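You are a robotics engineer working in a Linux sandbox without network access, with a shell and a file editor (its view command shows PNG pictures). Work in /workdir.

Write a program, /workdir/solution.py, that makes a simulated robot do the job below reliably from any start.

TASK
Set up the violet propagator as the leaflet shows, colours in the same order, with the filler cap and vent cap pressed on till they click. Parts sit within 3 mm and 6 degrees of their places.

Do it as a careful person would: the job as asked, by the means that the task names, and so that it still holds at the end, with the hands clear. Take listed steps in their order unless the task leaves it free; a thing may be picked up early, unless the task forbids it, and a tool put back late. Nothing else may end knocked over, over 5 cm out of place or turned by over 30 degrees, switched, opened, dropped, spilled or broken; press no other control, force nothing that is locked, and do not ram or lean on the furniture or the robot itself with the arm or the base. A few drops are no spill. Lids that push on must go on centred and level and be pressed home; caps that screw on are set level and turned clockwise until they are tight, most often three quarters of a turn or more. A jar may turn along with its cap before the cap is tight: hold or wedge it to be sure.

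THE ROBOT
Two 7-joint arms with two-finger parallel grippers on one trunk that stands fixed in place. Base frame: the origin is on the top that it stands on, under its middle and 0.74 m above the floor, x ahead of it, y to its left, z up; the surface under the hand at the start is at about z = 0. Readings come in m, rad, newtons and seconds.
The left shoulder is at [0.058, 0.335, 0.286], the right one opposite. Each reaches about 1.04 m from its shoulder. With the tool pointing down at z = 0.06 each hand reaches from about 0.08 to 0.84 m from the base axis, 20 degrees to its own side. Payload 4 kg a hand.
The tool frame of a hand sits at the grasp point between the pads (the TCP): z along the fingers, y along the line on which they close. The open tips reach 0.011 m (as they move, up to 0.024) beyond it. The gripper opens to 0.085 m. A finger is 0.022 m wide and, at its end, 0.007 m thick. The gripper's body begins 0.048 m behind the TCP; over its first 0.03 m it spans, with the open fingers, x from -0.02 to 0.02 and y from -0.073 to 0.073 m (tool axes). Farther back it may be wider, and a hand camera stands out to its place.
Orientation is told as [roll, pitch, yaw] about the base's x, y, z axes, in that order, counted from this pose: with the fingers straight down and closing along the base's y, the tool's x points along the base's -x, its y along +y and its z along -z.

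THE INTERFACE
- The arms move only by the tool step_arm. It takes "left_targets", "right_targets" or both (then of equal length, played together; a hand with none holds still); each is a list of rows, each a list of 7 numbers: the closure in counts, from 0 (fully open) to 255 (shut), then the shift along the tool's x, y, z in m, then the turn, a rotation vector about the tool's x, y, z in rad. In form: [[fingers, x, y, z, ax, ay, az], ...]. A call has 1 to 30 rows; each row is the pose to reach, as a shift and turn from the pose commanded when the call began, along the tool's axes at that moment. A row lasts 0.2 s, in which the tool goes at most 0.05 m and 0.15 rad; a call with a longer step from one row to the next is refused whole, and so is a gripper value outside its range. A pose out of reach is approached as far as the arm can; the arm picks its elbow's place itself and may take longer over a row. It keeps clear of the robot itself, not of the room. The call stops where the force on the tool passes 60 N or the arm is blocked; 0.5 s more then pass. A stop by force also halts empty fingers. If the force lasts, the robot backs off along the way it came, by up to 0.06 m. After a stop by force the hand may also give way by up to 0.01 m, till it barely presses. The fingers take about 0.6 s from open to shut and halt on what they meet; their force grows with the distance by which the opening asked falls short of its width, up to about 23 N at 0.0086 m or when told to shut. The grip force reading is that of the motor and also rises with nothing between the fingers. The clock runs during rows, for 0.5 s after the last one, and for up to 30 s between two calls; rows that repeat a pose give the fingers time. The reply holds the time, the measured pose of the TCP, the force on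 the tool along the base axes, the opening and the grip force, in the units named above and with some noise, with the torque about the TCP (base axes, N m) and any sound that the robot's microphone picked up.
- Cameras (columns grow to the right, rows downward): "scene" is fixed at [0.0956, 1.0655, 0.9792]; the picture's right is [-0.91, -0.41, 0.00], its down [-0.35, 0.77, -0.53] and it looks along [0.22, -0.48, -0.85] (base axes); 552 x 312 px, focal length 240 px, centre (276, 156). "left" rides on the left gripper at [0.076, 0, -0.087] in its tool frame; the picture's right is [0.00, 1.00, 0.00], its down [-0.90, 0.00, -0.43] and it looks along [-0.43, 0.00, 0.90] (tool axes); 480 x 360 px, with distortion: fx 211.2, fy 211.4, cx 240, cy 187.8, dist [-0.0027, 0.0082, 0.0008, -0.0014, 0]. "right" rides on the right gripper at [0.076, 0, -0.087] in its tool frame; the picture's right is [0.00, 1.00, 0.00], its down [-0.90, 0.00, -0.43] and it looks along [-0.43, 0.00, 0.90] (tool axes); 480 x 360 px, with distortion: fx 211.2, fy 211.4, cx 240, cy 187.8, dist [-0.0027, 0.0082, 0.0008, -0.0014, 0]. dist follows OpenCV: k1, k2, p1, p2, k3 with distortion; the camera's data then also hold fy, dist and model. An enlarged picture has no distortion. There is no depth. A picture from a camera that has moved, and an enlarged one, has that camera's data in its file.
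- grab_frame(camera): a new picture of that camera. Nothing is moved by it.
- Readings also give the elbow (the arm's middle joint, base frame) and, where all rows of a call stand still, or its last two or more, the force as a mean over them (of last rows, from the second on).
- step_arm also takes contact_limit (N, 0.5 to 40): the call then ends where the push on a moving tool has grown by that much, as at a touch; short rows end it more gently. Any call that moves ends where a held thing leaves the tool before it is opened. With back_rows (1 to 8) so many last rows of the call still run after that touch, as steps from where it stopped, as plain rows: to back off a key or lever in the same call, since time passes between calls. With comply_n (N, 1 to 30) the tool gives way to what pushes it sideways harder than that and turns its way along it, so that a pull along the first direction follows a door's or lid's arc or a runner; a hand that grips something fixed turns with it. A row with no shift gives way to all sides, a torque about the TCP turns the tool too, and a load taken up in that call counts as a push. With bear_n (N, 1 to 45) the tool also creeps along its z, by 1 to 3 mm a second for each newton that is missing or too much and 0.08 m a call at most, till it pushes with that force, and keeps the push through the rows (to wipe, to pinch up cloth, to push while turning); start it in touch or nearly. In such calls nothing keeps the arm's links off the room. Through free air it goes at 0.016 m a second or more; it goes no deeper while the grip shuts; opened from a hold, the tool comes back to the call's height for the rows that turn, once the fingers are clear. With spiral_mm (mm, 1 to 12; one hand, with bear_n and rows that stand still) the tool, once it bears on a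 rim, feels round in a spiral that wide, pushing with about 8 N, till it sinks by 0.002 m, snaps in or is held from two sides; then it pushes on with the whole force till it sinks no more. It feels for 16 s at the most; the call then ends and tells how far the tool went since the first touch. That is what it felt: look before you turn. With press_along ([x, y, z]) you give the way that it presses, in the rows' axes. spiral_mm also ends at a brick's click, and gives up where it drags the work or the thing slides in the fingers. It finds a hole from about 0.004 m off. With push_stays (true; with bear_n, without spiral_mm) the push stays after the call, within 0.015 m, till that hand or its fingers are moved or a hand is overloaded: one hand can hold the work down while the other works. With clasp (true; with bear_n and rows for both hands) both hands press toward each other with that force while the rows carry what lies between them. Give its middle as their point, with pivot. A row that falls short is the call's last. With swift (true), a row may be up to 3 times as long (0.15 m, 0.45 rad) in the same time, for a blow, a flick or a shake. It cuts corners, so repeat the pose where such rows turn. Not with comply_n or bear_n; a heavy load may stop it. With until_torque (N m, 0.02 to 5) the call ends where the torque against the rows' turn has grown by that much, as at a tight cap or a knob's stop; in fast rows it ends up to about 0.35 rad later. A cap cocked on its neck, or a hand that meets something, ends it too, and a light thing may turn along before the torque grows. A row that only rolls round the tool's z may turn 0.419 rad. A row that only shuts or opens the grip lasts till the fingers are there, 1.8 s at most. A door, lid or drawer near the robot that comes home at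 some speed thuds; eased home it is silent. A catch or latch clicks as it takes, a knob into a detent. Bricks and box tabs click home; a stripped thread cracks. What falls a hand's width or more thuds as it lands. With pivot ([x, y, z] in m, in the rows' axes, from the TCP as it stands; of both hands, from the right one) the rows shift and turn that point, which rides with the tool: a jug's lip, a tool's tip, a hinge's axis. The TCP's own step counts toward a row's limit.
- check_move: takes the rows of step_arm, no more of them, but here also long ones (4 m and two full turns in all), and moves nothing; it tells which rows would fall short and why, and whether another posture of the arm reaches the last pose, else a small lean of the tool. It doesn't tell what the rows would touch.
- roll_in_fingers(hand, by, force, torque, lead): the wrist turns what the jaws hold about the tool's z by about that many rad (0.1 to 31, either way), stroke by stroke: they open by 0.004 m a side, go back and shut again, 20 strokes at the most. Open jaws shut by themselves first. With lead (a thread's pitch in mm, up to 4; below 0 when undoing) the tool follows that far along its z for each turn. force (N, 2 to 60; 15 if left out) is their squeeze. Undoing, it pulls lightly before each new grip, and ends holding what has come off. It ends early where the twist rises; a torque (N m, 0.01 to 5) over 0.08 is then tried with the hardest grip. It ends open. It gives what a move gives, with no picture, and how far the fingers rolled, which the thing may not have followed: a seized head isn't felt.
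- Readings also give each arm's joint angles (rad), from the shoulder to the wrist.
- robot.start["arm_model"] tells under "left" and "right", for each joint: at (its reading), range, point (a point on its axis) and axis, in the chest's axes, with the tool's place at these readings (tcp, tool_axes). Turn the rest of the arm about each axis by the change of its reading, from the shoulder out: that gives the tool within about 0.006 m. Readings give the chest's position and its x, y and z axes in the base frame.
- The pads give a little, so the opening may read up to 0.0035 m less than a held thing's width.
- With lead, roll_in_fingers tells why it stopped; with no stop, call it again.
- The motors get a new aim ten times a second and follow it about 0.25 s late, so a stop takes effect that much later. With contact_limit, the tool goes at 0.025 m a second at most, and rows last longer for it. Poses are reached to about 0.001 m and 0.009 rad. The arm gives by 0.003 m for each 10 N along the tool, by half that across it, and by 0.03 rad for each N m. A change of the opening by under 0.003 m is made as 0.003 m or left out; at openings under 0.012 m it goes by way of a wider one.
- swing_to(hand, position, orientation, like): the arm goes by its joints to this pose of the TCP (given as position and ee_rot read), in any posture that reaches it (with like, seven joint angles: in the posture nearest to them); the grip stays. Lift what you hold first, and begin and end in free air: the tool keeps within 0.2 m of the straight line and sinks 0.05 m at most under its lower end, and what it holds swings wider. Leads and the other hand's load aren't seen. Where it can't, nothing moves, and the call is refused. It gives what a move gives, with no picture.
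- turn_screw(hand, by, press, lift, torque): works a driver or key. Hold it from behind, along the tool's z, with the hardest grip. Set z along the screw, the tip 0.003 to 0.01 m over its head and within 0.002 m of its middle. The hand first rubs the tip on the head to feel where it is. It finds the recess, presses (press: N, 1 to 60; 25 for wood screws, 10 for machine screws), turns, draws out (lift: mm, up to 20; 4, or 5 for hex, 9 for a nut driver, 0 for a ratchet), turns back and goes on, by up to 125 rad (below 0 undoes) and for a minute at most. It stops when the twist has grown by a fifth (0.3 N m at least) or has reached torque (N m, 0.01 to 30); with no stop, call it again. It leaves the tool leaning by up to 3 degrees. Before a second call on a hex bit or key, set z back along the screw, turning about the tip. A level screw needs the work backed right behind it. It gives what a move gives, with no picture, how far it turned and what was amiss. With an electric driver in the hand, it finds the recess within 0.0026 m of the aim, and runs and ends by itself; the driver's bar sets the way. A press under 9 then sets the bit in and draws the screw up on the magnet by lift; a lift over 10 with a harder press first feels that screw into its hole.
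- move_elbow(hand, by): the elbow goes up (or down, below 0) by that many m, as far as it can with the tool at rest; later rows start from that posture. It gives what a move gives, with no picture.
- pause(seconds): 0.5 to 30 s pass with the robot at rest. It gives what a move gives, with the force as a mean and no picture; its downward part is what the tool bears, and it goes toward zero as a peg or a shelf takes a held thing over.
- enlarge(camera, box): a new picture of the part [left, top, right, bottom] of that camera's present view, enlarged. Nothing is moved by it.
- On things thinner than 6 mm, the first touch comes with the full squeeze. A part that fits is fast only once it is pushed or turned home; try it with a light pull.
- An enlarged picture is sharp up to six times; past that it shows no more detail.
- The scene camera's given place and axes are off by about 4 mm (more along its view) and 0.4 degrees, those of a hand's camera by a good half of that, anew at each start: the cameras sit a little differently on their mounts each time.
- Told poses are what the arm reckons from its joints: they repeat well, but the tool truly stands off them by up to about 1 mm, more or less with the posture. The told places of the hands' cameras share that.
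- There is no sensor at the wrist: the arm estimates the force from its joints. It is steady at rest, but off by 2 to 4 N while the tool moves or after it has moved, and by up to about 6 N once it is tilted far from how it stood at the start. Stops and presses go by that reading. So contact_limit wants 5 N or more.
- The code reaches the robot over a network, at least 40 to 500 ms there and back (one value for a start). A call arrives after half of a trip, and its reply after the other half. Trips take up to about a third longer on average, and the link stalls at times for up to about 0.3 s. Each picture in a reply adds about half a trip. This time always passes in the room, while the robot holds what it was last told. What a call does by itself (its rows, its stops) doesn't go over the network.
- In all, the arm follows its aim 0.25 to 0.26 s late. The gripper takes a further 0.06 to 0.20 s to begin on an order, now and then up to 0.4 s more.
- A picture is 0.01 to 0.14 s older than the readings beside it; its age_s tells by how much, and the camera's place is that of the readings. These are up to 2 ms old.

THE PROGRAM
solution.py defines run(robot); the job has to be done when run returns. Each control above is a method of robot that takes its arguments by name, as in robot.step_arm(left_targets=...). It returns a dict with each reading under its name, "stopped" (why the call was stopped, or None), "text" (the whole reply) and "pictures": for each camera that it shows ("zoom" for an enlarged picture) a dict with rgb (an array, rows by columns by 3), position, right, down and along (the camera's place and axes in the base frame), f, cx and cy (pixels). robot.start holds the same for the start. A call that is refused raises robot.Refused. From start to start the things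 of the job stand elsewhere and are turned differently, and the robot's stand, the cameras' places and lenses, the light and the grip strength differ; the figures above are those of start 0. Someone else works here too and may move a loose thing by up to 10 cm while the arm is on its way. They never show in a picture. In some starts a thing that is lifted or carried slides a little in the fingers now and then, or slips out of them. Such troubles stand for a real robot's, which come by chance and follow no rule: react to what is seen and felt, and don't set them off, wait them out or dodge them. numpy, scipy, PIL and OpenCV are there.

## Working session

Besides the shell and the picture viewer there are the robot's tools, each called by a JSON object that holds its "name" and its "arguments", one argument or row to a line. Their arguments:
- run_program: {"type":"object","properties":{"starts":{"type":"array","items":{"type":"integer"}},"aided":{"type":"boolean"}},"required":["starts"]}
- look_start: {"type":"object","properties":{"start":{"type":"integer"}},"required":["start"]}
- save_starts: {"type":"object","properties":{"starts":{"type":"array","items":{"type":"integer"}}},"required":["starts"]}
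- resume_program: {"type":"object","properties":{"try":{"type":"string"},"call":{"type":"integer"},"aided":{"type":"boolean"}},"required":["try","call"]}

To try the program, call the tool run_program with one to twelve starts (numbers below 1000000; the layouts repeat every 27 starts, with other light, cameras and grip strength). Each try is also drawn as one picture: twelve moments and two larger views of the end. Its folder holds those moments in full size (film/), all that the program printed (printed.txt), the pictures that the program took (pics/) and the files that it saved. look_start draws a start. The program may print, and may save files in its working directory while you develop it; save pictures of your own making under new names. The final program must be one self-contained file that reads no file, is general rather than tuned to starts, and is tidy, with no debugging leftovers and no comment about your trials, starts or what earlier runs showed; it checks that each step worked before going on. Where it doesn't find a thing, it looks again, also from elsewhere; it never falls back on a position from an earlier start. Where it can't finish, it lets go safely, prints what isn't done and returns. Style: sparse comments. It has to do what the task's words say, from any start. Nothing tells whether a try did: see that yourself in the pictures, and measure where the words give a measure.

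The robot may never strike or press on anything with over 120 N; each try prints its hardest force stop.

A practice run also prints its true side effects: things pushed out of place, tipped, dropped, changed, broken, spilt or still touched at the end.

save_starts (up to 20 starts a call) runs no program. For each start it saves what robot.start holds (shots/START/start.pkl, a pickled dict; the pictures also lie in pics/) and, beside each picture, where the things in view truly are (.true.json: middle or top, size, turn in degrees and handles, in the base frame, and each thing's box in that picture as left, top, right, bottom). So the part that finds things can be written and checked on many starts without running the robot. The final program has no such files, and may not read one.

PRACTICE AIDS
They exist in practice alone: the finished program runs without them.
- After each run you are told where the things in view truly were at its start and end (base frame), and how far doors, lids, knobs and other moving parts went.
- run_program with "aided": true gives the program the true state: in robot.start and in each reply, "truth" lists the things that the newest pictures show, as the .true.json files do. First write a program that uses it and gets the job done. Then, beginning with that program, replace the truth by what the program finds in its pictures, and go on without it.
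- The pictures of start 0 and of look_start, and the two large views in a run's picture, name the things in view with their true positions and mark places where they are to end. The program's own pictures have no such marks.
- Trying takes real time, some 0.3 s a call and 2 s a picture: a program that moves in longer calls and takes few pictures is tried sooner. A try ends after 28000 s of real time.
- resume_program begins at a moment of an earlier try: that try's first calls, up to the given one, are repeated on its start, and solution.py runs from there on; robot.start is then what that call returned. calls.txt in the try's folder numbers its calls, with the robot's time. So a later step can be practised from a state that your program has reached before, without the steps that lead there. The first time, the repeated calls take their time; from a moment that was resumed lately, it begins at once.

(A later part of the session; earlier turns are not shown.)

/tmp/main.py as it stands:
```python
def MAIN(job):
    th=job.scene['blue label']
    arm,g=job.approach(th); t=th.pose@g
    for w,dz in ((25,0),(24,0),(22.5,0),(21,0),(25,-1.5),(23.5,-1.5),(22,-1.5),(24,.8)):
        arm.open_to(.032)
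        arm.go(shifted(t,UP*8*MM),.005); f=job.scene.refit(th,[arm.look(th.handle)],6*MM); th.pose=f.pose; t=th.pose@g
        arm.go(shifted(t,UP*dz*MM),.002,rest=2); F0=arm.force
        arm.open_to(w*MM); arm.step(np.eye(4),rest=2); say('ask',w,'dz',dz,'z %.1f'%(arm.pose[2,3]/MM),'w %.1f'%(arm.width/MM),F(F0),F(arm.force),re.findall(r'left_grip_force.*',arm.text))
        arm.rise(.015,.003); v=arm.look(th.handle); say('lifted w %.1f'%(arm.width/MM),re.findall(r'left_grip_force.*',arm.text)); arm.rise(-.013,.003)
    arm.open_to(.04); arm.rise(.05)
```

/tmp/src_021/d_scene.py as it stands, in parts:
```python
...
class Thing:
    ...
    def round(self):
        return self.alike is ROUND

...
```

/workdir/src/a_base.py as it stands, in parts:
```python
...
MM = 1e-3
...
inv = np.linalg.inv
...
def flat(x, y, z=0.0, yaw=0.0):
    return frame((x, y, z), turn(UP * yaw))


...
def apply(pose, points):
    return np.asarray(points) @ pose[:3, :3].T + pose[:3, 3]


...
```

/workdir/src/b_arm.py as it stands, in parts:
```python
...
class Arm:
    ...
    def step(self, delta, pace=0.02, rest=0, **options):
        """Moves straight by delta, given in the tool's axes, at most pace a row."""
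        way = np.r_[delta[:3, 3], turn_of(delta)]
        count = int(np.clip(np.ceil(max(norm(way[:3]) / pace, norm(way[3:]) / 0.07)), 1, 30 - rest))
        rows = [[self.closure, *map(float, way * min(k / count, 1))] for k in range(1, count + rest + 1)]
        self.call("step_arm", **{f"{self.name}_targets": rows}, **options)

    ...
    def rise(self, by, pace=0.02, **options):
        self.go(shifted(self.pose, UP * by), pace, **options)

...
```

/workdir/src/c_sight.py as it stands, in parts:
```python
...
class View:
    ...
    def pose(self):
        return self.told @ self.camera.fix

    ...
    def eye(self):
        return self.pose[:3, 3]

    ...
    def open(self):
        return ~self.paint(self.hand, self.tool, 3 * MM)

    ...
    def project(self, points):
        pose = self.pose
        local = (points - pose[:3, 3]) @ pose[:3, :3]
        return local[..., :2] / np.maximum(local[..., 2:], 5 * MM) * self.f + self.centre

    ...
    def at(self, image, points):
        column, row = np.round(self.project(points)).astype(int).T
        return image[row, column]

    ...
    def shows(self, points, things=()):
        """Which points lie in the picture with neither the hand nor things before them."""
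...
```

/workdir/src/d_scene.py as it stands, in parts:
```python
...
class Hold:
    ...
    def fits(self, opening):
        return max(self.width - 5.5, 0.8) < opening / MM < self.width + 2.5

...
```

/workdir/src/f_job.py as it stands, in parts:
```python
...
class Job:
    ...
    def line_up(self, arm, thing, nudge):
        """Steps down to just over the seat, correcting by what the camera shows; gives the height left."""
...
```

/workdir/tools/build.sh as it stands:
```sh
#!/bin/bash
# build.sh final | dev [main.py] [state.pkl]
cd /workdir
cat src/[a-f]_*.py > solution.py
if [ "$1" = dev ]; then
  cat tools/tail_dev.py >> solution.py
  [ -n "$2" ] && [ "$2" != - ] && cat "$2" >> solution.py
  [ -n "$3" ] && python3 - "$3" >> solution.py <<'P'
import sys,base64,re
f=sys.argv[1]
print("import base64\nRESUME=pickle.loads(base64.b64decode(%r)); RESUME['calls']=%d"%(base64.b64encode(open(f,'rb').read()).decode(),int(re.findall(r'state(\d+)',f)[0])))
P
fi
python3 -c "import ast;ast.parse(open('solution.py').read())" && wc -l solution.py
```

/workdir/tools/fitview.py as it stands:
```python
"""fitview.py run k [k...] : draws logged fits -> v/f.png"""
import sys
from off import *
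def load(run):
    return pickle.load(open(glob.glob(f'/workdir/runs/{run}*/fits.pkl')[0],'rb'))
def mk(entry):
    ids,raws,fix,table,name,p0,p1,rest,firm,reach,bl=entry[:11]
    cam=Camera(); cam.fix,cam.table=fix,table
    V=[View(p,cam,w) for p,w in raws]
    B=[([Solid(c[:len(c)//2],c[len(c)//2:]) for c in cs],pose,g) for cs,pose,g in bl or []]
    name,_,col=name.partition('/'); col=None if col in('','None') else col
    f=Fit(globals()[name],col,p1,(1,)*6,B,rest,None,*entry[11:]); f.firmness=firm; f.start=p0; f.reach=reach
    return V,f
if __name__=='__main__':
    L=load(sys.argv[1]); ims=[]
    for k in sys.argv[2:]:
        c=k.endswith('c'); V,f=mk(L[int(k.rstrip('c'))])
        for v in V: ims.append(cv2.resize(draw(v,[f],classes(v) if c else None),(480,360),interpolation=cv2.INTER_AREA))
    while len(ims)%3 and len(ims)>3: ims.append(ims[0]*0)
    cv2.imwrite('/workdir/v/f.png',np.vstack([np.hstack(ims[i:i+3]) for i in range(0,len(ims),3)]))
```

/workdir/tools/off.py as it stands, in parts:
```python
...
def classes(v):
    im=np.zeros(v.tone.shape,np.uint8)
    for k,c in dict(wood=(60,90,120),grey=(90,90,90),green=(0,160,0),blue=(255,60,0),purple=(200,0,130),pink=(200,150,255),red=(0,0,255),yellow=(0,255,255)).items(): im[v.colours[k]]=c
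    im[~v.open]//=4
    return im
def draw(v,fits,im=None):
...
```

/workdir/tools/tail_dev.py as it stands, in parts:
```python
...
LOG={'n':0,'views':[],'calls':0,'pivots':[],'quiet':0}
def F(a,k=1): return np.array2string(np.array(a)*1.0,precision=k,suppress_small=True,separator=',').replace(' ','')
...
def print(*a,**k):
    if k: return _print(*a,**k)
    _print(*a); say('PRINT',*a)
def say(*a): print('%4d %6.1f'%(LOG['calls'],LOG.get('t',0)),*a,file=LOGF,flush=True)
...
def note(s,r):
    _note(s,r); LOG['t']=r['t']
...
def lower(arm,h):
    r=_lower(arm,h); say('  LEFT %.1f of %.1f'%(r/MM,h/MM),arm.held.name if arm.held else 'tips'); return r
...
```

View /workdir/v/f.png

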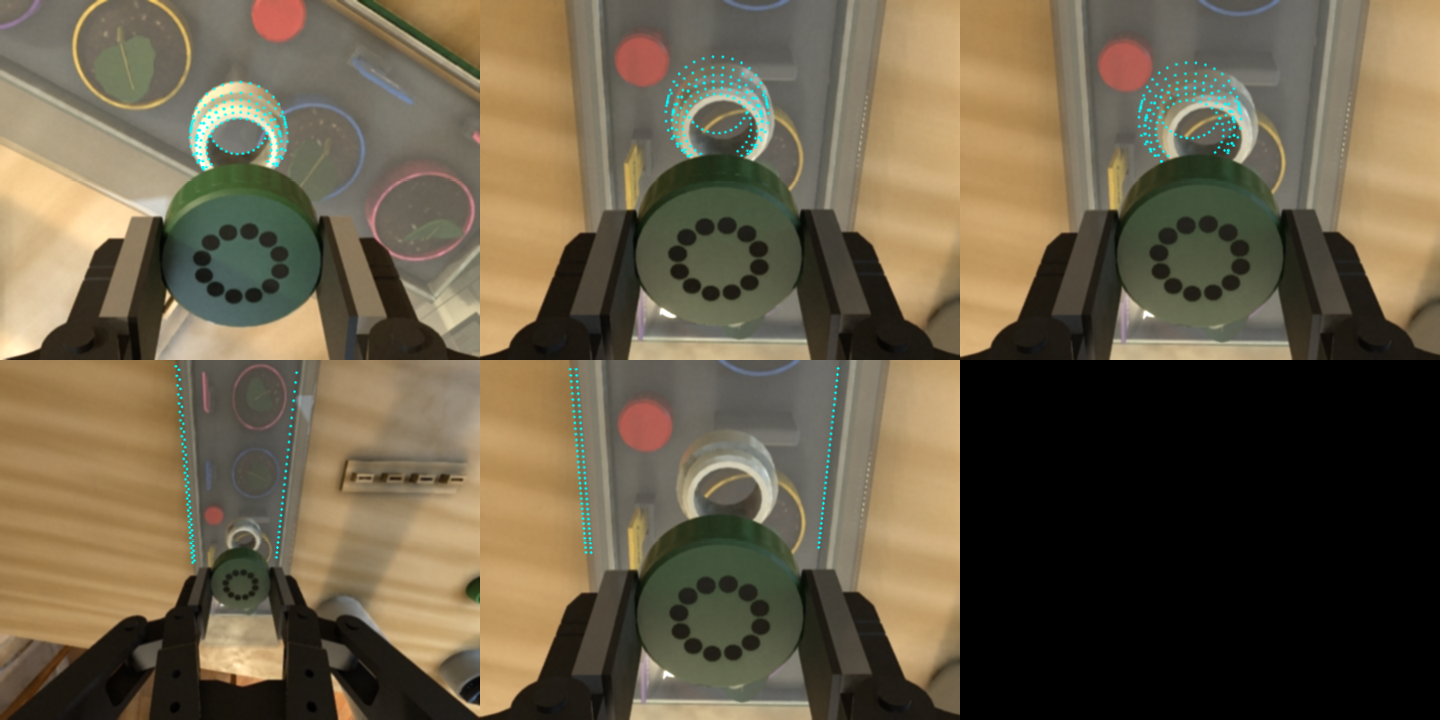

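```bash
cd /workdir/tools && python3 - <<'P'
from fitview import *
L=load('029_start151'); V,f=mk(L[40]); v=V[0]
im=draw(v,[f],None); cl=draw(v,[f],classes(v))
print(apply(inv(f.pose),v.eye), f.pose[:3,3])
for s in (1,-1):
    plate = apply(f.pose, np.mgrid[-24:25:4, -60.5:-60, 15:28:3].reshape(3, -1).T * MM*(1,s,1))
    for p in v.project(plate): cv2.circle(im,tuple(int(x*im.shape[1]/v.size[0]) for x in p),1,(0,0,255),-1)
cv2.imwrite('/workdir/v/f.png',np.hstack([cv2.resize(x,(720,540)) for x in (im,cl)]))
P
sed -n 17,26p ../runs/029_start151/log.txt | cut -c1-160
```

```text
[ 0.00955198 -0.17236379  0.27769865] [ 4.46652559e-01  5.52205166e-01 -2.48818380e-05]
  30   54.6   search#-1 vent cap score 0.00 sup 0.54 col 0.99 at [290.,7.9,-0.1] 33.6 tilt 0 
  35   92.9   measure#0 holder score 0.24 sup 0.62 col 0.97 at [331.,800.6,-0.7] 2.2 tilt 0 chg [-1.2,0.8,0.6][-0.2,0.2,-0.2]
  38  113.3   measure#13 holder score 0.25 sup 0.63 col 0.97 at [330.,801.2,-0.8] 1.9 tilt 0 chg [-1.,0.6,-0.1][0.1,-0.1,-0.3]
  41  137.4   measure#30 holder score 0.19 sup 0.58 col 0.97 at [331.3,798.7,-0.6] 1.7 tilt 0 chg [1.2,-2.5,0.1][-0.2,-0.4,-0.2]
  41  137.4   calib#39 [-0.,1.2,-3.4] [-2.7,-2.8,-2.6] sup 0.79
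  43  152.8   measure#40 trough score 0.30 sup 0.68 col 0.90 at [446.7,552.2,-0.] 87.5 tilt 0 chg [-0.8,0.9,0.8][-0.3,0.1,0.3]
  47  159.5 STATE after prepare
  47  159.5 PLAN holder left hold 0 yaw -88 pitch 0 inpart 0 0.2s
  55  171.1   measure#49 holder score 0.54 sup 0.81 col 1.00 at [330.,799.6,0.4] 2.2 tilt 0 chg [-0.3,-0.4,0.2][0.1,0.,0.]
  57  184.7     l step_arm {'contact_limit': 8} moved [-0.1,-0.7,-33.9] z 68.5 F [1.,-0.1,1.7] w 27.6 
```

View /workdir/v/f.png

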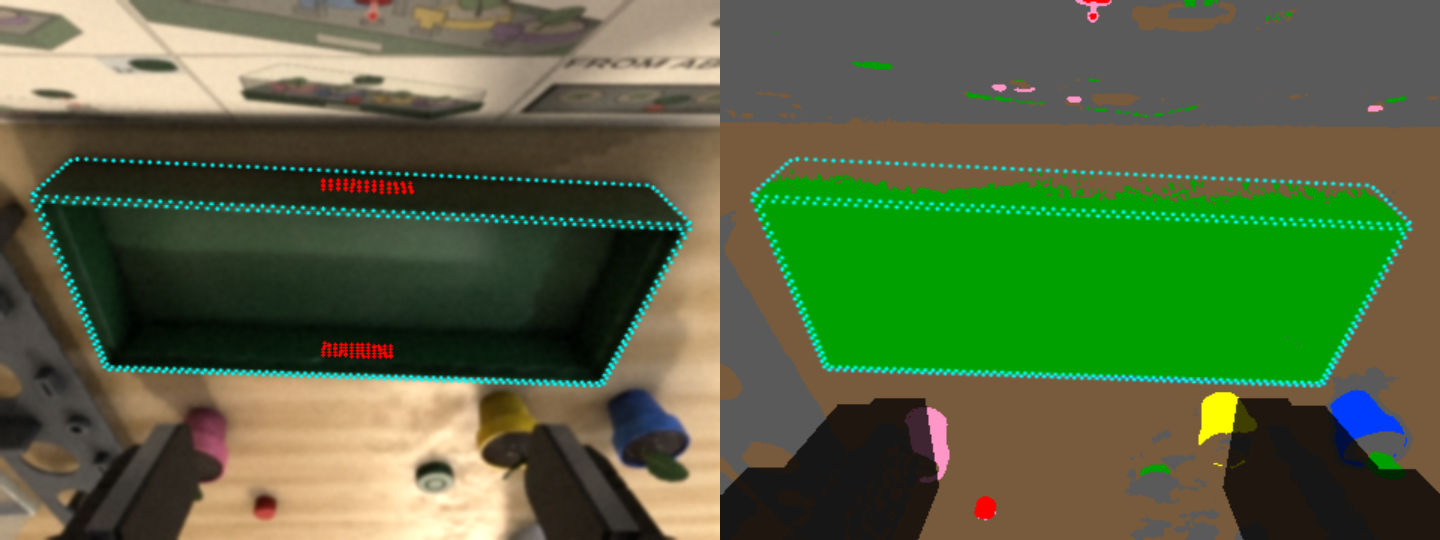

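```bash
cd /workdir && awk '$1>=296 && $1<=353' runs/029_start151/log.txt | grep -E 'dome|TOUCH' | grep -v GRIP| cut -c1-165; echo; awk '$1>=203 && $1<=256' runs/029_start152/log.txt | cut -c1-150 | head -50
```

```text
 296  576.4   fit#348 dome sup 0.68 col 1.00 at [295.8,978.5,0.1] 7.9 chg [-0.3,0.,-0.2][-0.2,0.1,0.1] 
 299  580.0   fit#349 dome sup 0.50 col 1.00 at [296.7,977.1,36.2] 7.9 chg [-0.1,-1.4,0.7][0.,0.2,0.] 
 299  580.0   fit#350 dome sup 0.56 col 1.00 at [296.5,978.1,36.3] 7.8 chg [-0.2,-0.4,0.9][0.6,0.1,-0.1] 
 299  580.0 STATE after take dome
 305  588.8   fit#351 dome sup 0.65 col 1.00 at [445.6,552.6,109.6] 87.8 chg [-0.3,1.7,-0.5][0.6,0.,-0.1]  seat [0.9,1.6,69.4][0.5,-0.,-0.3]
 305  588.8   fit#352 dome sup 0.65 col 1.00 at [445.6,552.6,109.6] 87.8 chg [-0.3,1.7,-0.5][0.6,0.,-0.1]  seat [0.9,1.6,69.3][0.5,-0.,-0.3]
 308  598.7     l step_arm {'contact_limit': 6} moved [0.1,-0.8,-7.9] z 147.2 F [0.4,-0.1,0.4] w 32.8 TOUCH11
 308  598.7   LEFT 4.7 of 12.6 dome
 314  602.2   fit#363 dome sup 0.48 col 1.00 at [445.5,553.1,108.9] 87.9 chg [0.2,1.,-0.4][0.4,-0.2,0.]  seat [0.3,1.2,69.2][0.3,-0.,0.2]
 314  602.2   fit#364 dome sup 0.68 col 1.00 at [445.6,554.4,109.7] 87.7 chg [1.5,1.,0.3][0.7,-1.,-0.1]  seat [1.6,1.2,69.9][0.6,-0.9,0.]
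 317  611.4     l step_arm {'contact_limit': 6} moved [0.8,0.8,-5.4] z 150.0 F [2.,0.9,4.5] w 32.8 TOUCH9
 317  611.4   LEFT 8.0 of 13.4 dome
 323  614.7   fit#375 dome sup 0.58 col 1.00 at [444.,554.7,109.8] 87.8 chg [0.4,2.,0.1][1.2,-0.2,0.]  seat [1.2,2.5,70.][1.,-0.2,0.1]
 323  614.7   fit#376 dome sup 0.70 col 1.00 at [444.1,554.1,110.6] 87.9 chg [-0.2,1.9,0.9][1.5,0.2,0.1]  seat [0.6,2.4,70.8][1.3,0.2,0.2]
 332  626.8     l step_arm {'contact_limit': 6} moved [0.3,0.,-2.6] z 149.1 F [0.2,-0.9,-1.] w 32.8 TOUCH6
 332  626.8   LEFT 7.5 of 10.1 dome
 338  630.0   fit#387 dome sup 0.55 col 1.00 at [444.5,555.,110.3] 87.0 chg [0.5,1.1,0.5][1.2,-0.3,-0.3]  seat [1.3,1.8,70.4][1.1,-0.2,-0.6]
 338  630.0   fit#388 dome sup 0.65 col 1.00 at [442.1,555.,110.1] 87.1 chg [0.4,3.6,0.3][2.5,-0.3,-0.3]  seat [1.2,4.2,70.1][2.4,-0.1,-0.6]
 343  640.0     l step_arm {'contact_limit': 6} moved [1.2,1.2,-1.] z 150.0 F [-1.3,-1.,2.2] w 32.8 TOUCH5
 343  640.0   LEFT 8.7 of 9.7 dome
 349  643.3   fit#399 dome sup 0.65 col 1.00 at [445.9,555.1,110.2] 87.5 chg [0.3,0.2,0.][0.2,-0.2,-0.]  seat [1.1,0.4,70.1][0.3,-0.1,-0.1]
 349  643.3   fit#400 dome sup 0.65 col 1.00 at [445.9,555.1,110.2] 87.5 chg [0.3,0.2,0.][0.2,-0.2,-0.]  seat [1.1,0.4,70.1][0.3,-0.1,-0.1]
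 352  652.7     l step_arm {'contact_limit': 6} moved [0.5,-0.5,-5.4] z 148.5 F [0.5,-0.5,-0.7] w 32.8 TOUCH9
 352  652.7   LEFT 7.6 of 13.0 dome

 205  457.1   measure#237 stand score 0.47 sup 0.78 col 1.00 at [435.1,-44.7,0.1] 100.9 tilt 0 chg [0.,0.2,0.2][0.,-0.1,-0.1]
 205  457.1   fit#244 blue label sup 0.83 col 0.80 at [419.5,13.3,8.] 100.5 chg [-0.1,-1.,0.1][-1.4,-0.,0.1] 
 207  461.8     l step_arm {'contact_limit': 8} moved [1.1,-0.1,-28.2] z 58.2 F [0.9,-0.5,0.5] w 22.0 
 208  461.8   fit#245 blue label sup 0.96 col 0.45 at [424.6,13.9,8.] 100.6 chg [-0.3,-5.1,0.2][-6.4,0.2,0.1] 
 209  463.6 PRINT Trying again: the blue label is not where it was.
 209  463.6 SEEK blue label
 211  465.8   search#247 blue label score 0.00 sup 0.00 col 0.00 at [474.3,109.5,8.] -136.1 tilt 0 free
 211  465.8   search#249 blue label score 0.00 sup 0.00 col 0.00 at [473.9,104.3,8.2] 46.0 tilt 0 
 213  469.8   search#256 blue label score 0.04 sup 0.75 col 0.18 at [416.8,15.9,20.7] 104.7 tilt 8 free
 213  469.8   search#261 blue label score 0.03 sup 0.72 col 0.26 at [422.9,14.,8.] 93.3 tilt 0 
 215  479.2   search#268 blue label score 0.14 sup 0.84 col 0.40 at [423.9,14.6,6.6] 101.0 tilt 3 free
 215  479.2   search#270 blue label score 0.12 sup 0.81 col 0.37 at [423.7,14.8,7.4] -79.1 tilt 3 free
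 217  487.1   search#280 blue label score 0.21 sup 0.84 col 0.50 at [424.2,14.1,7.8] -78.9 tilt 4 free
 217  487.1   search#282 blue label score 0.15 sup 0.75 col 0.53 at [427.2,14.1,7.7] 99.7 tilt 7 free
 217  487.1 STATE after seek blue label
 217  487.1 PLAN blue label left hold 0 yaw 101 pitch 0 inpart 0 0.2s
 220  496.4   measure#297 stand score 0.57 sup 0.83 col 1.00 at [435.,-45.4,-0.1] 100.8 tilt 0 chg [-0.6,8.9,-0.2][-0.3,-0.,-0.7]
 220  496.4   fit#299 blue label sup 0.32 col 0.00 at [417.5,11.8,7.8] 100.5 chg [-0.4,-1.2,-0.1][2.4,-0.4,0.1] 
 220  496.4 PRINT Trying again: the blue label is not where it was.
 220  496.4 SEEK blue label
 222  500.0   search#304 blue label score 0.19 sup 0.91 col 0.33 at [415.2,11.,-8.4] 99.2 tilt 13 free
 222  500.0   search#302 blue label score 0.15 sup 0.80 col 0.46 at [413.3,11.4,-10.9] -86.4 tilt 15 free
 224  504.5   search#313 blue label score 0.15 sup 0.69 col 0.57 at [420.8,13.3,8.4] -79.0 tilt 0 
 224  504.5   search#316 blue label score 0.09 sup 0.63 col 0.58 at [427.5,15.3,9.5] 100.9 tilt 10 free
 226  513.9   search#325 blue label score 0.12 sup 0.62 col 0.72 at [421.9,13.5,7.3] 100.9 tilt 0 
 226  513.9   search#327 blue label score 0.10 sup 0.60 col 0.68 at [421.8,13.5,7.4] -78.7 tilt 0 
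 226  513.9 STATE after seek blue label
 226  513.9 PLAN blue label left hold 0 yaw 101 pitch 0 inpart 0 0.2s
 229  521.3   measure#336 stand score 0.59 sup 0.84 col 1.00 at [435.3,-45.3,-0.1] 100.9 tilt 0 chg [-0.6,6.6,0.1][0.2,-0.1,-0.5]
 229  521.3   fit#343 blue label sup 0.33 col 0.00 at [417.4,12.,8.] 101.1 chg [-0.,-1.4,0.7][0.7,-0.1,0.7] 
 229  521.3 PRINT Trying again: the blue label is not where it was.
 229  521.3 SEEK blue label
 231  525.0   search#349 blue label score 0.10 sup 0.89 col 0.14 at [418.1,21.5,8.] 102.6 tilt 0 
 231  525.0   search#350 blue label score 0.00 sup 0.54 col 0.52 at [114.8,12.8,112.4] -133.5 tilt 104 free
 233  529.5   search#358 blue label score 0.17 sup 0.74 col 0.59 at [425.3,14.4,8.1] -79.3 tilt 5 free
 233  529.5   search#357 blue label score 0.12 sup 0.64 col 0.64 at [421.7,13.7,7.9] 100.0 tilt 0 
 235  538.6   search#369 blue label score 0.12 sup 0.62 col 0.69 at [422.2,13.7,7.4] 99.4 tilt 0 
 235  538.6   search#371 blue label score 0.11 sup 0.60 col 0.65 at [421.9,13.5,7.6] -79.4 tilt 0 
 235  538.6 STATE after seek blue label
 235  538.6 PLAN blue label left hold 0 yaw 99 pitch 0 inpart 0 0.2s
 238  546.0   measure#380 stand score 0.63 sup 0.86 col 1.00 at [435.3,-45.3,-0.1] 100.9 tilt 0 chg [-0.6,5.2,0.][-0.,0.,1.]
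 238  546.0   fit#387 blue label sup 0.33 col 0.00 at [417.6,12.2,8.] 101.1 chg [-0.,-1.5,0.6][0.2,-0.1,0.7] 
 238  546.0 PRINT Trying again: the blue label is not where it was.
 238  546.0 SEEK blue label
 240  549.6   search#392 blue label score 0.05 sup 0.66 col 0.25 at [413.2,25.7,7.8] 101.8 tilt 12 free
 240  549.6   search#398 blue label score 0.00 sup 0.52 col 0.64 at [99.,17.2,114.2] 105.2 tilt 81 free
 242  554.2   search#401 blue label score 0.11 sup 0.63 col 0.59 at [423.1,14.,8.] 100.9 tilt 0 
 242  554.2   search#403 blue label score 0.09 sup 0.59 col 0.62 at [421.2,13.5,8.1] -79.9 tilt 0 
 244  563.5   search#414 blue label score 0.13 sup 0.65 col 0.59 at [419.6,12.6,7.1] 100.0 tilt 4 free
 244  563.5   search#413 blue label score 0.09 sup 0.56 col 0.65 at [421.6,13.5,7.6] -79.3 tilt 0 
```

```bash
cd /workdir && awk '$1<=205' runs/029_start152/log.txt | grep -E 'stand|label|calib' | grep -v GRIP| cut -c1-165; cd tools; python3 fitview.py 029_start152 244 245 237
```

```text
  38  130.3   calib#39 [1.1,0.7,-2.1] [-4.9,0.1,-1.9] sup 0.83
 172  408.4 PLAN pink label left hold 0 yaw -80 pitch 0 inpart 0 0.3s
 177  414.1   measure#194 stand score 0.59 sup 0.84 col 1.00 at [437.5,-44.5,0.1] 98.8 tilt 0 chg [-1.1,0.8,0.1][0.1,0.1,-1.1]
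 177  414.1   fit#201 pink label sup 0.85 col 0.75 at [439.6,-64.6,8.] 102.4 chg [-0.2,1.,-0.][1.8,0.,3.6] 
 180  418.8   fit#202 pink label sup 0.91 col 0.57 at [440.3,-64.2,8.] 98.4 chg [0.2,-0.8,0.1][-0.1,-0.,-3.9] 
 183  422.8   fit#203 pink label sup 0.89 col 0.99 at [439.4,-64.5,43.7] 102.0 chg [-0.2,-0.2,0.3][-0.,0.2,-0.3] 
 183  422.8   fit#204 pink label sup 1.00 col 0.99 at [439.3,-63.7,45.3] 102.0 chg [0.6,-0.2,1.9][-0.1,-0.2,-0.3] 
 183  422.8 STATE after take pink label
 189  430.8   fit#205 pink label sup 0.92 col 1.00 at [383.8,350.,79.3] 94.1 chg [0.3,0.,-0.1][0.1,-0.3,-0.1]  seat [0.7,-0.4,35.][0.8,-0.,179.7]
 189  430.8   fit#206 pink label sup 0.92 col 1.00 at [383.8,349.4,78.] 93.8 chg [-0.2,0.1,-1.5][0.1,-0.8,-0.3]  seat [1.3,-0.4,33.6][1.5,0.,179.5]
 191  436.5   fit#221 pink label sup 0.90 col 1.00 at [383.,349.8,63.4] 94.1 chg [-0.2,-0.2,0.2][-0.2,0.,-0.]  seat [0.4,-0.9,19.][-0.2,0.1,179.8]
 191  436.5   fit#222 pink label sup 0.92 col 0.98 at [382.8,352.,67.5] 94.2 chg [2.,-0.2,4.2][-0.3,-1.8,0.1]  seat [-1.7,-0.9,23.1][2.7,-0.1,179.9]
 193  438.1   fit#224 pink label sup 1.00 col 1.00 at [383.6,350.7,60.5] 94.5 chg [0.,0.2,0.][0.2,-0.,-0.1]  seat [-0.2,0.,16.2][0.1,-0.5,-179.8]
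 193  438.1   fit#225 pink label sup 0.87 col 0.98 at [383.5,353.1,65.3] 95.1 chg [2.4,0.1,4.8][0.2,-0.,0.5]  seat [-2.6,0.1,21.][0.1,-0.4,-179.2]
 194  443.1   LEFT -0.5 of 16.0 pink label
 197  446.4   fit#228 pink label sup 0.65 col 0.95 at [383.4,350.1,43.3] 98.7 chg [-0.5,0.5,-0.9][2.,-0.1,4.4]  seat [0.5,-0.5,-0.9][-0.2,-3.1,-175.6]
 197  446.4   SEAT pink label True
 197  446.4 STATE after set_in pink label
 197  446.4 PLAN blue label left hold 0 yaw -81 pitch 0 inpart 0 0.4s
 202  453.8   measure#229 stand score 0.40 sup 0.73 col 1.00 at [435.3,-44.7,-0.1] 101.0 tilt 0 chg [0.1,2.2,-0.2][-0.1,0.,2.2]
 202  453.8   fit#236 blue label sup 0.77 col 0.79 at [418.6,13.2,8.] 100.5 chg [-0.,5.3,-0.][3.8,-0.2,-0.5] 
 202  453.8 PLAN blue label left hold 0 yaw -80 pitch 0 inpart 0 0.3s
 205  457.1   measure#237 stand score 0.47 sup 0.78 col 1.00 at [435.1,-44.7,0.1] 100.9 tilt 0 chg [0.,0.2,0.2][0.,-0.1,-0.1]
 205  457.1   fit#244 blue label sup 0.83 col 0.80 at [419.5,13.3,8.] 100.5 chg [-0.1,-1.,0.1][-1.4,-0.,0.1] 
```

View /workdir/v/f.png

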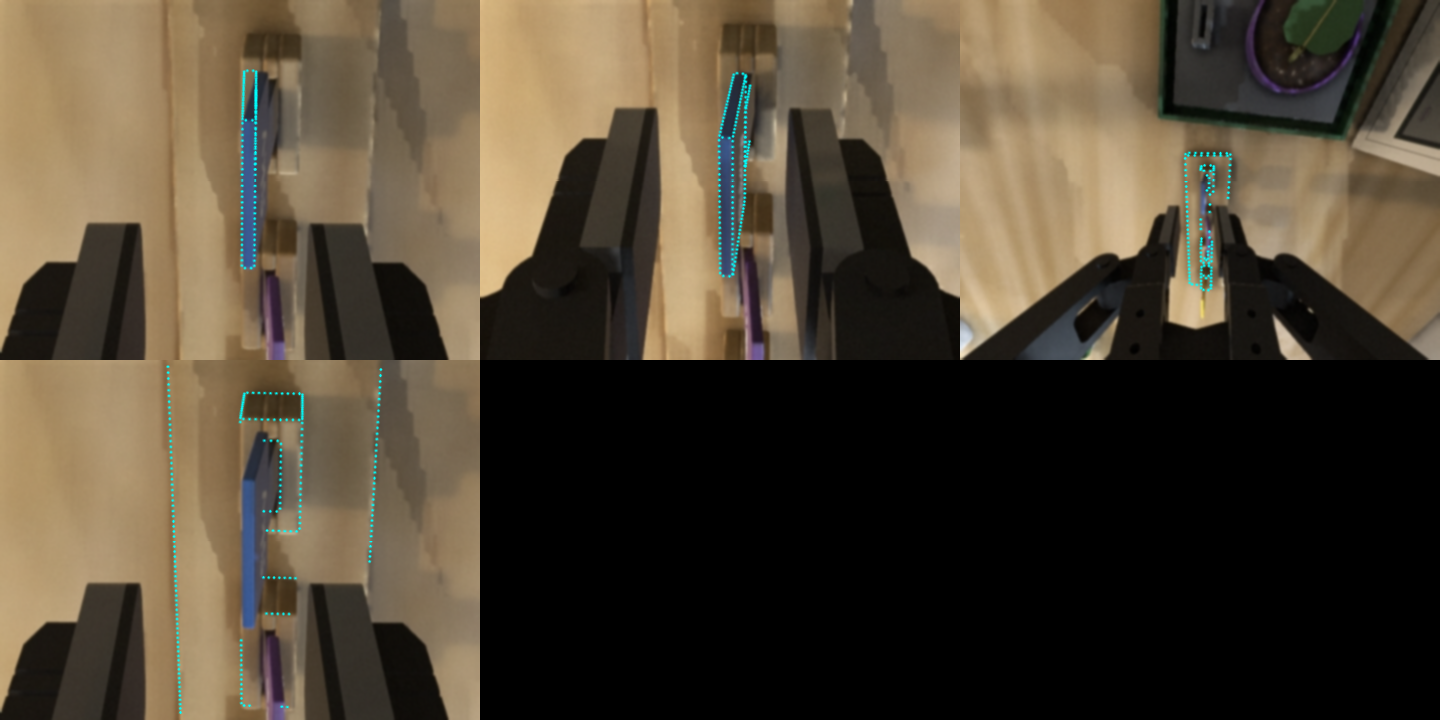

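```bash
cd /workdir && cat > v/m1.py <<'P'
def MAIN(job):
    th=job.scene['dome']; arm=job.left
    for nudge,yaw in (((0,0),0),((0,3),0),((0,-3),0),((3,0),0),((-3,2),0),((0,0),.012),((0,2),-.008)):
        h=job.line_up(arm,th,(*(np.array(nudge)*MM),0,yaw))
        left=job.lower(arm,h); p0=arm.pose
        if left>3.5*MM:
            arm.step(np.eye(4),rest=2,bear_n=10,spiral_mm=5,press_along=(-arm.pose[2,:3]).tolist(),contact_limit=40) if 0 else None
            rows=[[arm.closure,0,0,0,0,0,0]]*3
            arm.note(arm.robot.step_arm(left_targets=rows,bear_n=10,spiral_mm=5,press_along=(-arm.pose[2,:3]).tolist())); LOG['calls']+=1
            say('## spiral',nudge,yaw,'left %.1f'%((left+arm.pose[2,3]-p0[2,3])/MM),F(apply(inv(job.scene['trough'].pose),arm.pose[:3,3])/MM-apply(inv(job.scene['trough'].pose),p0[:3,3])/MM),F(arm.force),repr(arm.stopped),[l for l in arm.text.splitlines() if ':' not in l or 'spiral' in l or 'felt' in l][:3])
        else: say('## in',nudge,yaw)
        arm.rise(.06,.008)
P
tools/build.sh dev v/m1.py runs/029_start151/state299.pkl
```

```text
2020 solution.py
```

{"name": "resume_program", "arguments": {
  "try": "029_start151",
  "call": 299
}}

```text
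start 151: the program ran to its end; ended at 800 s after 91 calls; force stops 0; side effects: none; picture: runs/030_start151/film.png
truly, at the start (base frame, m): water trough middle [0.447, 0.552, 0.024], turned -92.0 degrees; pot holder middle [0.33, 0.799, 0.034], turned 2.0 degrees; pink pot middle [0.285, 0.689, 0.037], turned 131.0 degrees; pink plant label middle [0.469, 0.202, 0.03], turned -119.0 degrees; blue pot middle [0.308, 0.321, 0.037], turned -146.0 degrees; blue plant label middle [0.507, 0.272, 0.03], turned -119.0 degrees; yellow pot middle [0.306, 0.432, 0.037], turned -79.0 degrees; yellow plant label middle [0.449, 0.167, 0.03], turned -119.0 degrees; purple pot middle [0.583, 0.199, 0.037], turned 162.0 degrees; purple plant label middle [0.487, 0.238, 0.03], turned -119.0 degrees; clear dome middle [0.296, 0.978, 0.048], turned 8.0 degrees; filler cap middle [0.15, 0.653, 0.008], turned 10.0 degrees; vent cap middle [0.204, 0.477, 0.007], turned 75.0 degrees; hanger hook middle [0.395, 0.015, 0.071], turned -90.0 degrees; hook block middle [0.395, 0.015, 0.01], turned -90.0 degrees; label stand middle [0.478, 0.22, 0.011], turned -119.0 degrees
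truly, at the end (base frame, m): water trough middle [0.446, 0.553, 0.024], turned -91.0 degrees; pot holder middle [0.445, 0.553, 0.038], turned 89.0 degrees; pink pot middle [0.429, 0.434, 0.048], turned 95.0 degrees; pink plant label middle [0.477, 0.434, 0.066], turned -91.0 degrees; blue pot middle [0.43, 0.504, 0.048], turned 168.0 degrees; blue plant label middle [0.478, 0.504, 0.066], turned -91.0 degrees; yellow pot middle [0.433, 0.601, 0.048], turned -54.0 degrees; yellow plant label middle [0.48, 0.6, 0.066], turned -91.0 degrees; purple pot middle [0.433, 0.671, 0.048], turned -140.0 degrees; purple plant label middle [0.483, 0.67, 0.066], turned -91.0 degrees; clear dome middle [0.154, 0.655, 0.048], turned 180.0 degrees; filler cap middle [0.479, 0.552, 0.052], turned -79.0 degrees; vent cap middle [0.204, 0.477, 0.007], turned 75.0 degrees; nectar dish middle [0.35, -0.37, 0.048], turned -90.0 degrees
Not in place: dome, vent cap.
```

```bash
cd /workdir && grep -E '##|STOP|LEFT|GAVE|Error|GRIP|measure|REFUSED' $(ls -d runs/030*)/log.txt | cut -c1-330 | tail -50
```

```text
 305  588.4   GRIP dome [-0.6,0.2,0.4] [-0.1,-0.6,-0.]
 305  588.4   measure#2 trough score 0.46 sup 0.77 col 1.00 at [446.6,553.,-0.3] 87.7 tilt 0 chg [1.3,0.6,-0.5][-0.2,-0.,-0.3]
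 310  599.0   LEFT 7.5 of 13.4 dome
 311  603.2 ## spiral (0, 0) 0 left 1.0 [-2.6,0.1,-6.5] [1.2,-0.5,-1.] 'stopped in row 3 (left hand): it sank and bears again, or is held from two sides; the commanded pose is now the measured one' []
 317  606.6   GRIP dome [-0.2,0.,-0.] [-0.2,0.1,0.2]
 317  606.6   measure#14 trough score 0.47 sup 0.78 col 1.00 at [446.1,551.4,-0.4] 87.6 tilt 0 chg [-1.6,0.5,-0.3][-0.1,0.,-0.]
 322  616.5   LEFT 6.9 of 9.5 dome
 323  632.1 ## spiral (0, 3) 0 left 0.2 [1.7,-2.,-6.7] [0.,-0.4,-1.6] 'stopped in row 3 (left hand): it sank and bears again, or is held from two sides; the commanded pose is now the measured one' []
 329  635.5   GRIP dome [-0.2,-0.4,-1.8] [0.2,0.1,0.3]
 329  635.5   measure#26 trough score 0.45 sup 0.77 col 1.00 at [441.7,553.8,-0.1] 87.4 tilt 0 chg [2.2,4.6,0.2][-0.1,-0.,-0.2]
 338  648.8   LEFT 6.3 of 12.8 dome
 339  656.6 ## spiral (0, -3) 0 left 0.0 [-0.3,3.4,-6.3] [1.,0.2,0.4] 'stopped in row 3 (left hand): it sank and bears again, or is held from two sides; the commanded pose is now the measured one' []
 345  660.0   GRIP dome [0.,0.4,-0.6] [0.2,-1.3,0.]
 345  660.0   measure#38 trough score 0.44 sup 0.76 col 1.00 at [442.,553.,-0.4] 87.4 tilt 0 chg [-0.8,-0.2,-0.4][-0.2,0.,0.]
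 348  669.3   LEFT 7.2 of 13.1 dome
 349  685.3 ## spiral (3, 0) 0 left 0.2 [-3.2,-5.8,-7.] [1.5,1.3,-0.3] 'stopped in row 3 (left hand): it sank and bears again, or is held from two sides; the commanded pose is now the measured one' []
 355  688.6   GRIP dome [-0.1,0.,-0.7] [0.1,-0.3,-0.]
 355  688.6   measure#50 trough score 0.49 sup 0.79 col 1.00 at [447.,553.7,-0.1] 87.4 tilt 0 chg [0.9,-4.9,0.1][-0.1,-0.,-0.]
 358  697.7   LEFT 9.0 of 12.5 dome
 359  715.0 ## spiral (-3, 2) 0 left 6.0 [-6.4,-3.,-3.] [-0.4,0.4,5.1] None []
 365  718.3   GRIP dome [-0.1,0.,-0.9] [0.,-0.9,-0.1]
 365  718.3   measure#62 trough score 0.50 sup 0.79 col 1.00 at [447.5,554.3,-0.2] 87.9 tilt 0 chg [0.5,-0.5,-0.1][-0.1,0.,0.5]
 368  727.9   LEFT 9.0 of 13.1 dome
 369  737.6 ## spiral (0, 0) 0.012 left 1.1 [-3.5,2.5,-7.9] [-0.2,-1.,0.2] 'stopped in row 3 (left hand): it sank and bears again, or is held from two sides; the commanded pose is now the measured one' []
 375  740.9   GRIP dome [-0.1,-0.,0.2] [0.,-0.3,-0.1]
 375  740.9   measure#74 trough score 0.47 sup 0.78 col 1.00 at [445.2,551.1,-0.1] 89.3 tilt 0 chg [-3.2,2.3,-0.][-0.2,-0.,1.4]
 380  751.9   LEFT 6.7 of 13.1 dome
 381  769.2 ## spiral (0, 2) -0.008 left 0.4 [3.8,-2.7,-6.3] [-2.9,-1.9,6.9] None []
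 387  792.1   LEFT 1.3 of 30.0 dome
```

```bash
cd /workdir && awk '$1>=93 && $1<=215' runs/029_start150/log.txt | grep -vE 'holder|STATE' | awk '!(/search/ && $1==p){print} /search/{p=$1}' | cut -c1-150 | head -60
```

```text
  93  251.7   fit#95 pink pot sup 0.79 col 0.86 at [469.2,272.3,11.9] 118.0 chg [-0.1,-0.4,0.9][-0.,0.2,0.]  seat [-0.1,0.4,0.9][0.2,0.1,-150.]
  93  251.7   SEAT pink pot True
  93  251.7 PLAN blue pot left hold 0 yaw -7 pitch 9 inpart 9 1.5s
 100  262.2   measure#96 blue pot score 0.37 sup 0.75 col 0.78 at [358.1,-224.,0.] 176.2 tilt 0 chg [-2.6,-6.2,0.1][-0.,0.,2.8]
 102  265.9     l step_arm {'contact_limit': 8} moved [0.3,-0.2,-22.1] z 59.3 F [0.3,0.7,0.9] w 71.6 
 103  265.9   fit#97 blue pot sup 0.79 col 0.76 at [357.7,-224.4,-0.2] 176.1 chg [0.4,0.5,-0.3][0.,0.,-0.2] 
 104  268.7     l step_arm {} moved [0.,0.,0.3] z 59.6 F [0.2,0.8,1.3] w 51.6 
 104  270.3    STOP step_arm stopped in row 5 (left hand): the held thing left the too [360.9,-224.4,59.6] [361.1,-223.9,94.5] w 36.0
 105  270.3 PRINT Trying again: the blue pot is not where it was.
 105  270.3 SEEK blue pot
 108  274.1   search#98 blue pot score 0.21 sup 0.81 col 0.83 at [367.8,-234.4,-7.6] 43.8 tilt 5 free
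 111  279.6   search#111 blue pot score 0.06 sup 0.50 col 0.51 at [318.3,-292.1,-0.3] 64.4 tilt 0 
 117  300.8   search#124 blue pot score 0.04 sup 0.49 col 0.58 at [317.,-294.4,-2.] 163.3 tilt 1 free
 121  315.5   search#135 blue pot score 0.02 sup 0.38 col 0.63 at [318.5,-294.5,-0.5] 63.0 tilt 0 
 123  327.1   search#147 blue pot score 0.03 sup 0.39 col 0.67 at [318.5,-294.7,-0.5] 5.2 tilt 0 
 128  347.9   search#158 blue pot score 0.05 sup 0.47 col 0.67 at [320.2,-294.,-2.1] 158.5 tilt 2 free
 128  347.9 PLAN blue pot left hold 0 yaw 38 pitch 15 inpart 17 1.9s
 135  382.1   measure#170 blue pot score 0.46 sup 0.79 col 0.92 at [320.6,-293.1,-1.1] 159.4 tilt 2 chg [-0.1,-1.,1.][-0.,-0.,0.9]
 137  385.9     l step_arm {'contact_limit': 8} moved [-0.4,0.2,-23.] z 58.7 F [-0.2,1.,0.7] w 72.1 
 138  385.9   fit#171 blue pot sup 0.77 col 0.77 at [320.6,-293.1,-1.] 159.2 chg [0.,-0.1,0.1][0.,-0.,-0.2] 
 139  388.7     l step_arm {} moved [0.5,0.2,0.9] z 59.6 F [-0.3,1.1,0.] w 51.6 
 139  390.9    STOP step_arm stopped in row 5 (left hand): the held thing left the too [322.7,-290.9,59.6] [322.9,-291.4,94.8] w 2.7
 140  390.9 PRINT Trying again: the blue pot is not where it was.
 140  390.9 SEEK blue pot
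 143  393.9   search#183 blue pot score 0.04 sup 0.38 col 0.74 at [347.5,-228.6,17.6] 110.8 tilt 77 
 145  399.8   search#190 blue pot score 0.02 sup 0.32 col 0.76 at [388.7,-232.6,26.5] 16.4 tilt 85 free
 147  411.3   search#199 blue pot score 0.00 sup 0.14 col 0.33 at [408.6,-215.6,0.] -179.3 tilt 0 
 172  458.3 SWEEP 11
 172  458.3   search#-1 blue pot score 0.00 sup 0.40 col 0.30 at [-149.9,-16.8,-23.7] 103.7 tilt 17 free
 176  477.3   search#215 blue pot score 0.10 sup 0.74 col 0.09 at [0.1,-71.2,17.6] 76.2 tilt 77 
 176  480.4    STOP swing_to stopped (left hand): the held thing left the too [33.6,-88.8,151.9] [40.8,-85.1,106.7] w 0.0 heard: thud
 177  480.4 PRINT Trying again: the left arm stopped (left hand): the held thing left the tool; the commanded pose is now the measured one.
 177  480.4 SEEK blue pot
 179  483.3   search#226 blue pot score 0.69 sup 0.95 col 0.93 at [116.4,-321.5,12.1] 2.7 tilt 77 free
 183  495.3   search#239 blue pot score 0.19 sup 0.65 col 0.89 at [116.2,-319.3,17.5] 4.5 tilt 77 
 185  503.0   search#251 blue pot score 0.19 sup 0.65 col 0.88 at [116.2,-319.,17.6] 4.2 tilt 77 
 185  503.0 PLAN blue pot right hold 0 yaw -179 pitch -32 inpart 43 0.4s
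 199  558.0   calib#289 [0.7,-1.1,3.8] [-1.9,0.9,2.4] sup 0.85
 205  574.6   measure#290 blue pot score 0.41 sup 0.77 col 0.77 at [116.9,-320.2,18.7] 3.9 tilt 76 chg [-0.9,-1.2,0.8][0.2,-0.2,-0.1]
 207  578.7     r step_arm {'contact_limit': 8} moved [0.1,-0.5,-39.] z 39.2 F [-2.5,1.3,0.8] w 57.2 
 208  578.7   fit#291 blue pot sup 0.86 col 0.86 at [117.,-320.2,18.5] 3.8 chg [0.2,-0.,0.1][0.2,0.2,-0.] 
 209  581.3     r step_arm {} moved [-0.1,0.3,0.3] z 39.5 F [-2.6,1.2,1.] w 52.0 
 211  582.9   fit#292 blue pot sup 0.96 col 0.88 at [121.3,-320.9,42.4] 5.9 chg [11.1,-2.2,0.9][-2.6,-14.2,-0.8] 
 211  582.9   fit#293 blue pot sup 0.96 col 0.88 at [121.3,-320.9,42.4] 5.9 chg [11.1,-2.2,0.9][-2.6,-14.2,-0.8] 
 211  582.9   GRIP blue pot [1.3,-0.1,1.6] [0.3,14.4,1.3]
```

```bash
cd /workdir/tools && cat > t.py <<'P'
from fitview import *
import re,os
out=[];necks=[]
for d in sorted(glob.glob('/workdir/runs/0[12]*')):
    if not os.path.exists(d+'/fits.pkl') or not os.path.exists(d+'/log.txt'): continue
    T=open(d+'/log.txt').read()
    if 'after prepare' not in T: continue
    m=re.findall(r'measure#(\d+) trough',T.split('after prepare')[0])
    nk=re.findall(r'dome sup (\S+)',T.split('take vent cap')[1]) if 'take vent cap' in T else []
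    try:
        V,f=mk(pickle.load(open(d+'/fits.pkl','rb'))[int(m[-1])]); v=V[0]
    except Exception as e: continue
    pose=f.pose
    if apply(inv(pose),v.eye)[1]>0: pose=pose@flat(0,0,0,np.pi)
    wall=np.mgrid[-80:81:4,-60.5:-60,15:28:3].reshape(3,-1).T*MM
    sh=v.shows(apply(pose,wall),f.blockers); wall=wall[sh]
    li=v.at(v.tint.mean(2),apply(pose,wall)); x=abs(wall[:,0])
    print(d[-12:],'%.2f'%(np.median(li[x<.025])-np.median(li[x>.045])),'n',(x<.025).sum(),(x>.045).sum(),'eye',np.round(apply(inv(pose),v.eye),2),nk[:4])
P
python3 t.py 2>&1 | tail -30
```

```text
022_start120 -0.02 n 65 90 eye [-0.01 -0.17  0.27] ['0.13']
022_start122 0.95 n 65 90 eye [ 0.02 -0.17  0.27] ['0.84']
022_start130 -0.02 n 65 90 eye [-0.   -0.17  0.27] ['0.85']
029_start147 -0.01 n 65 90 eye [-0.   -0.17  0.28] ['0.70']
029_start148 -0.03 n 65 90 eye [ 0.   -0.17  0.28] ['0.86']
029_start149 0.94 n 65 90 eye [ 0.03 -0.17  0.28] ['0.88', '0.39', '0.22']
029_start150 1.24 n 65 90 eye [ 0.01 -0.17  0.28] ['0.85']
029_start151 -0.06 n 65 90 eye [ 0.01 -0.17  0.28] ['0.78']
029_start152 -0.07 n 65 90 eye [-0.02 -0.17  0.28] ['0.31']
```

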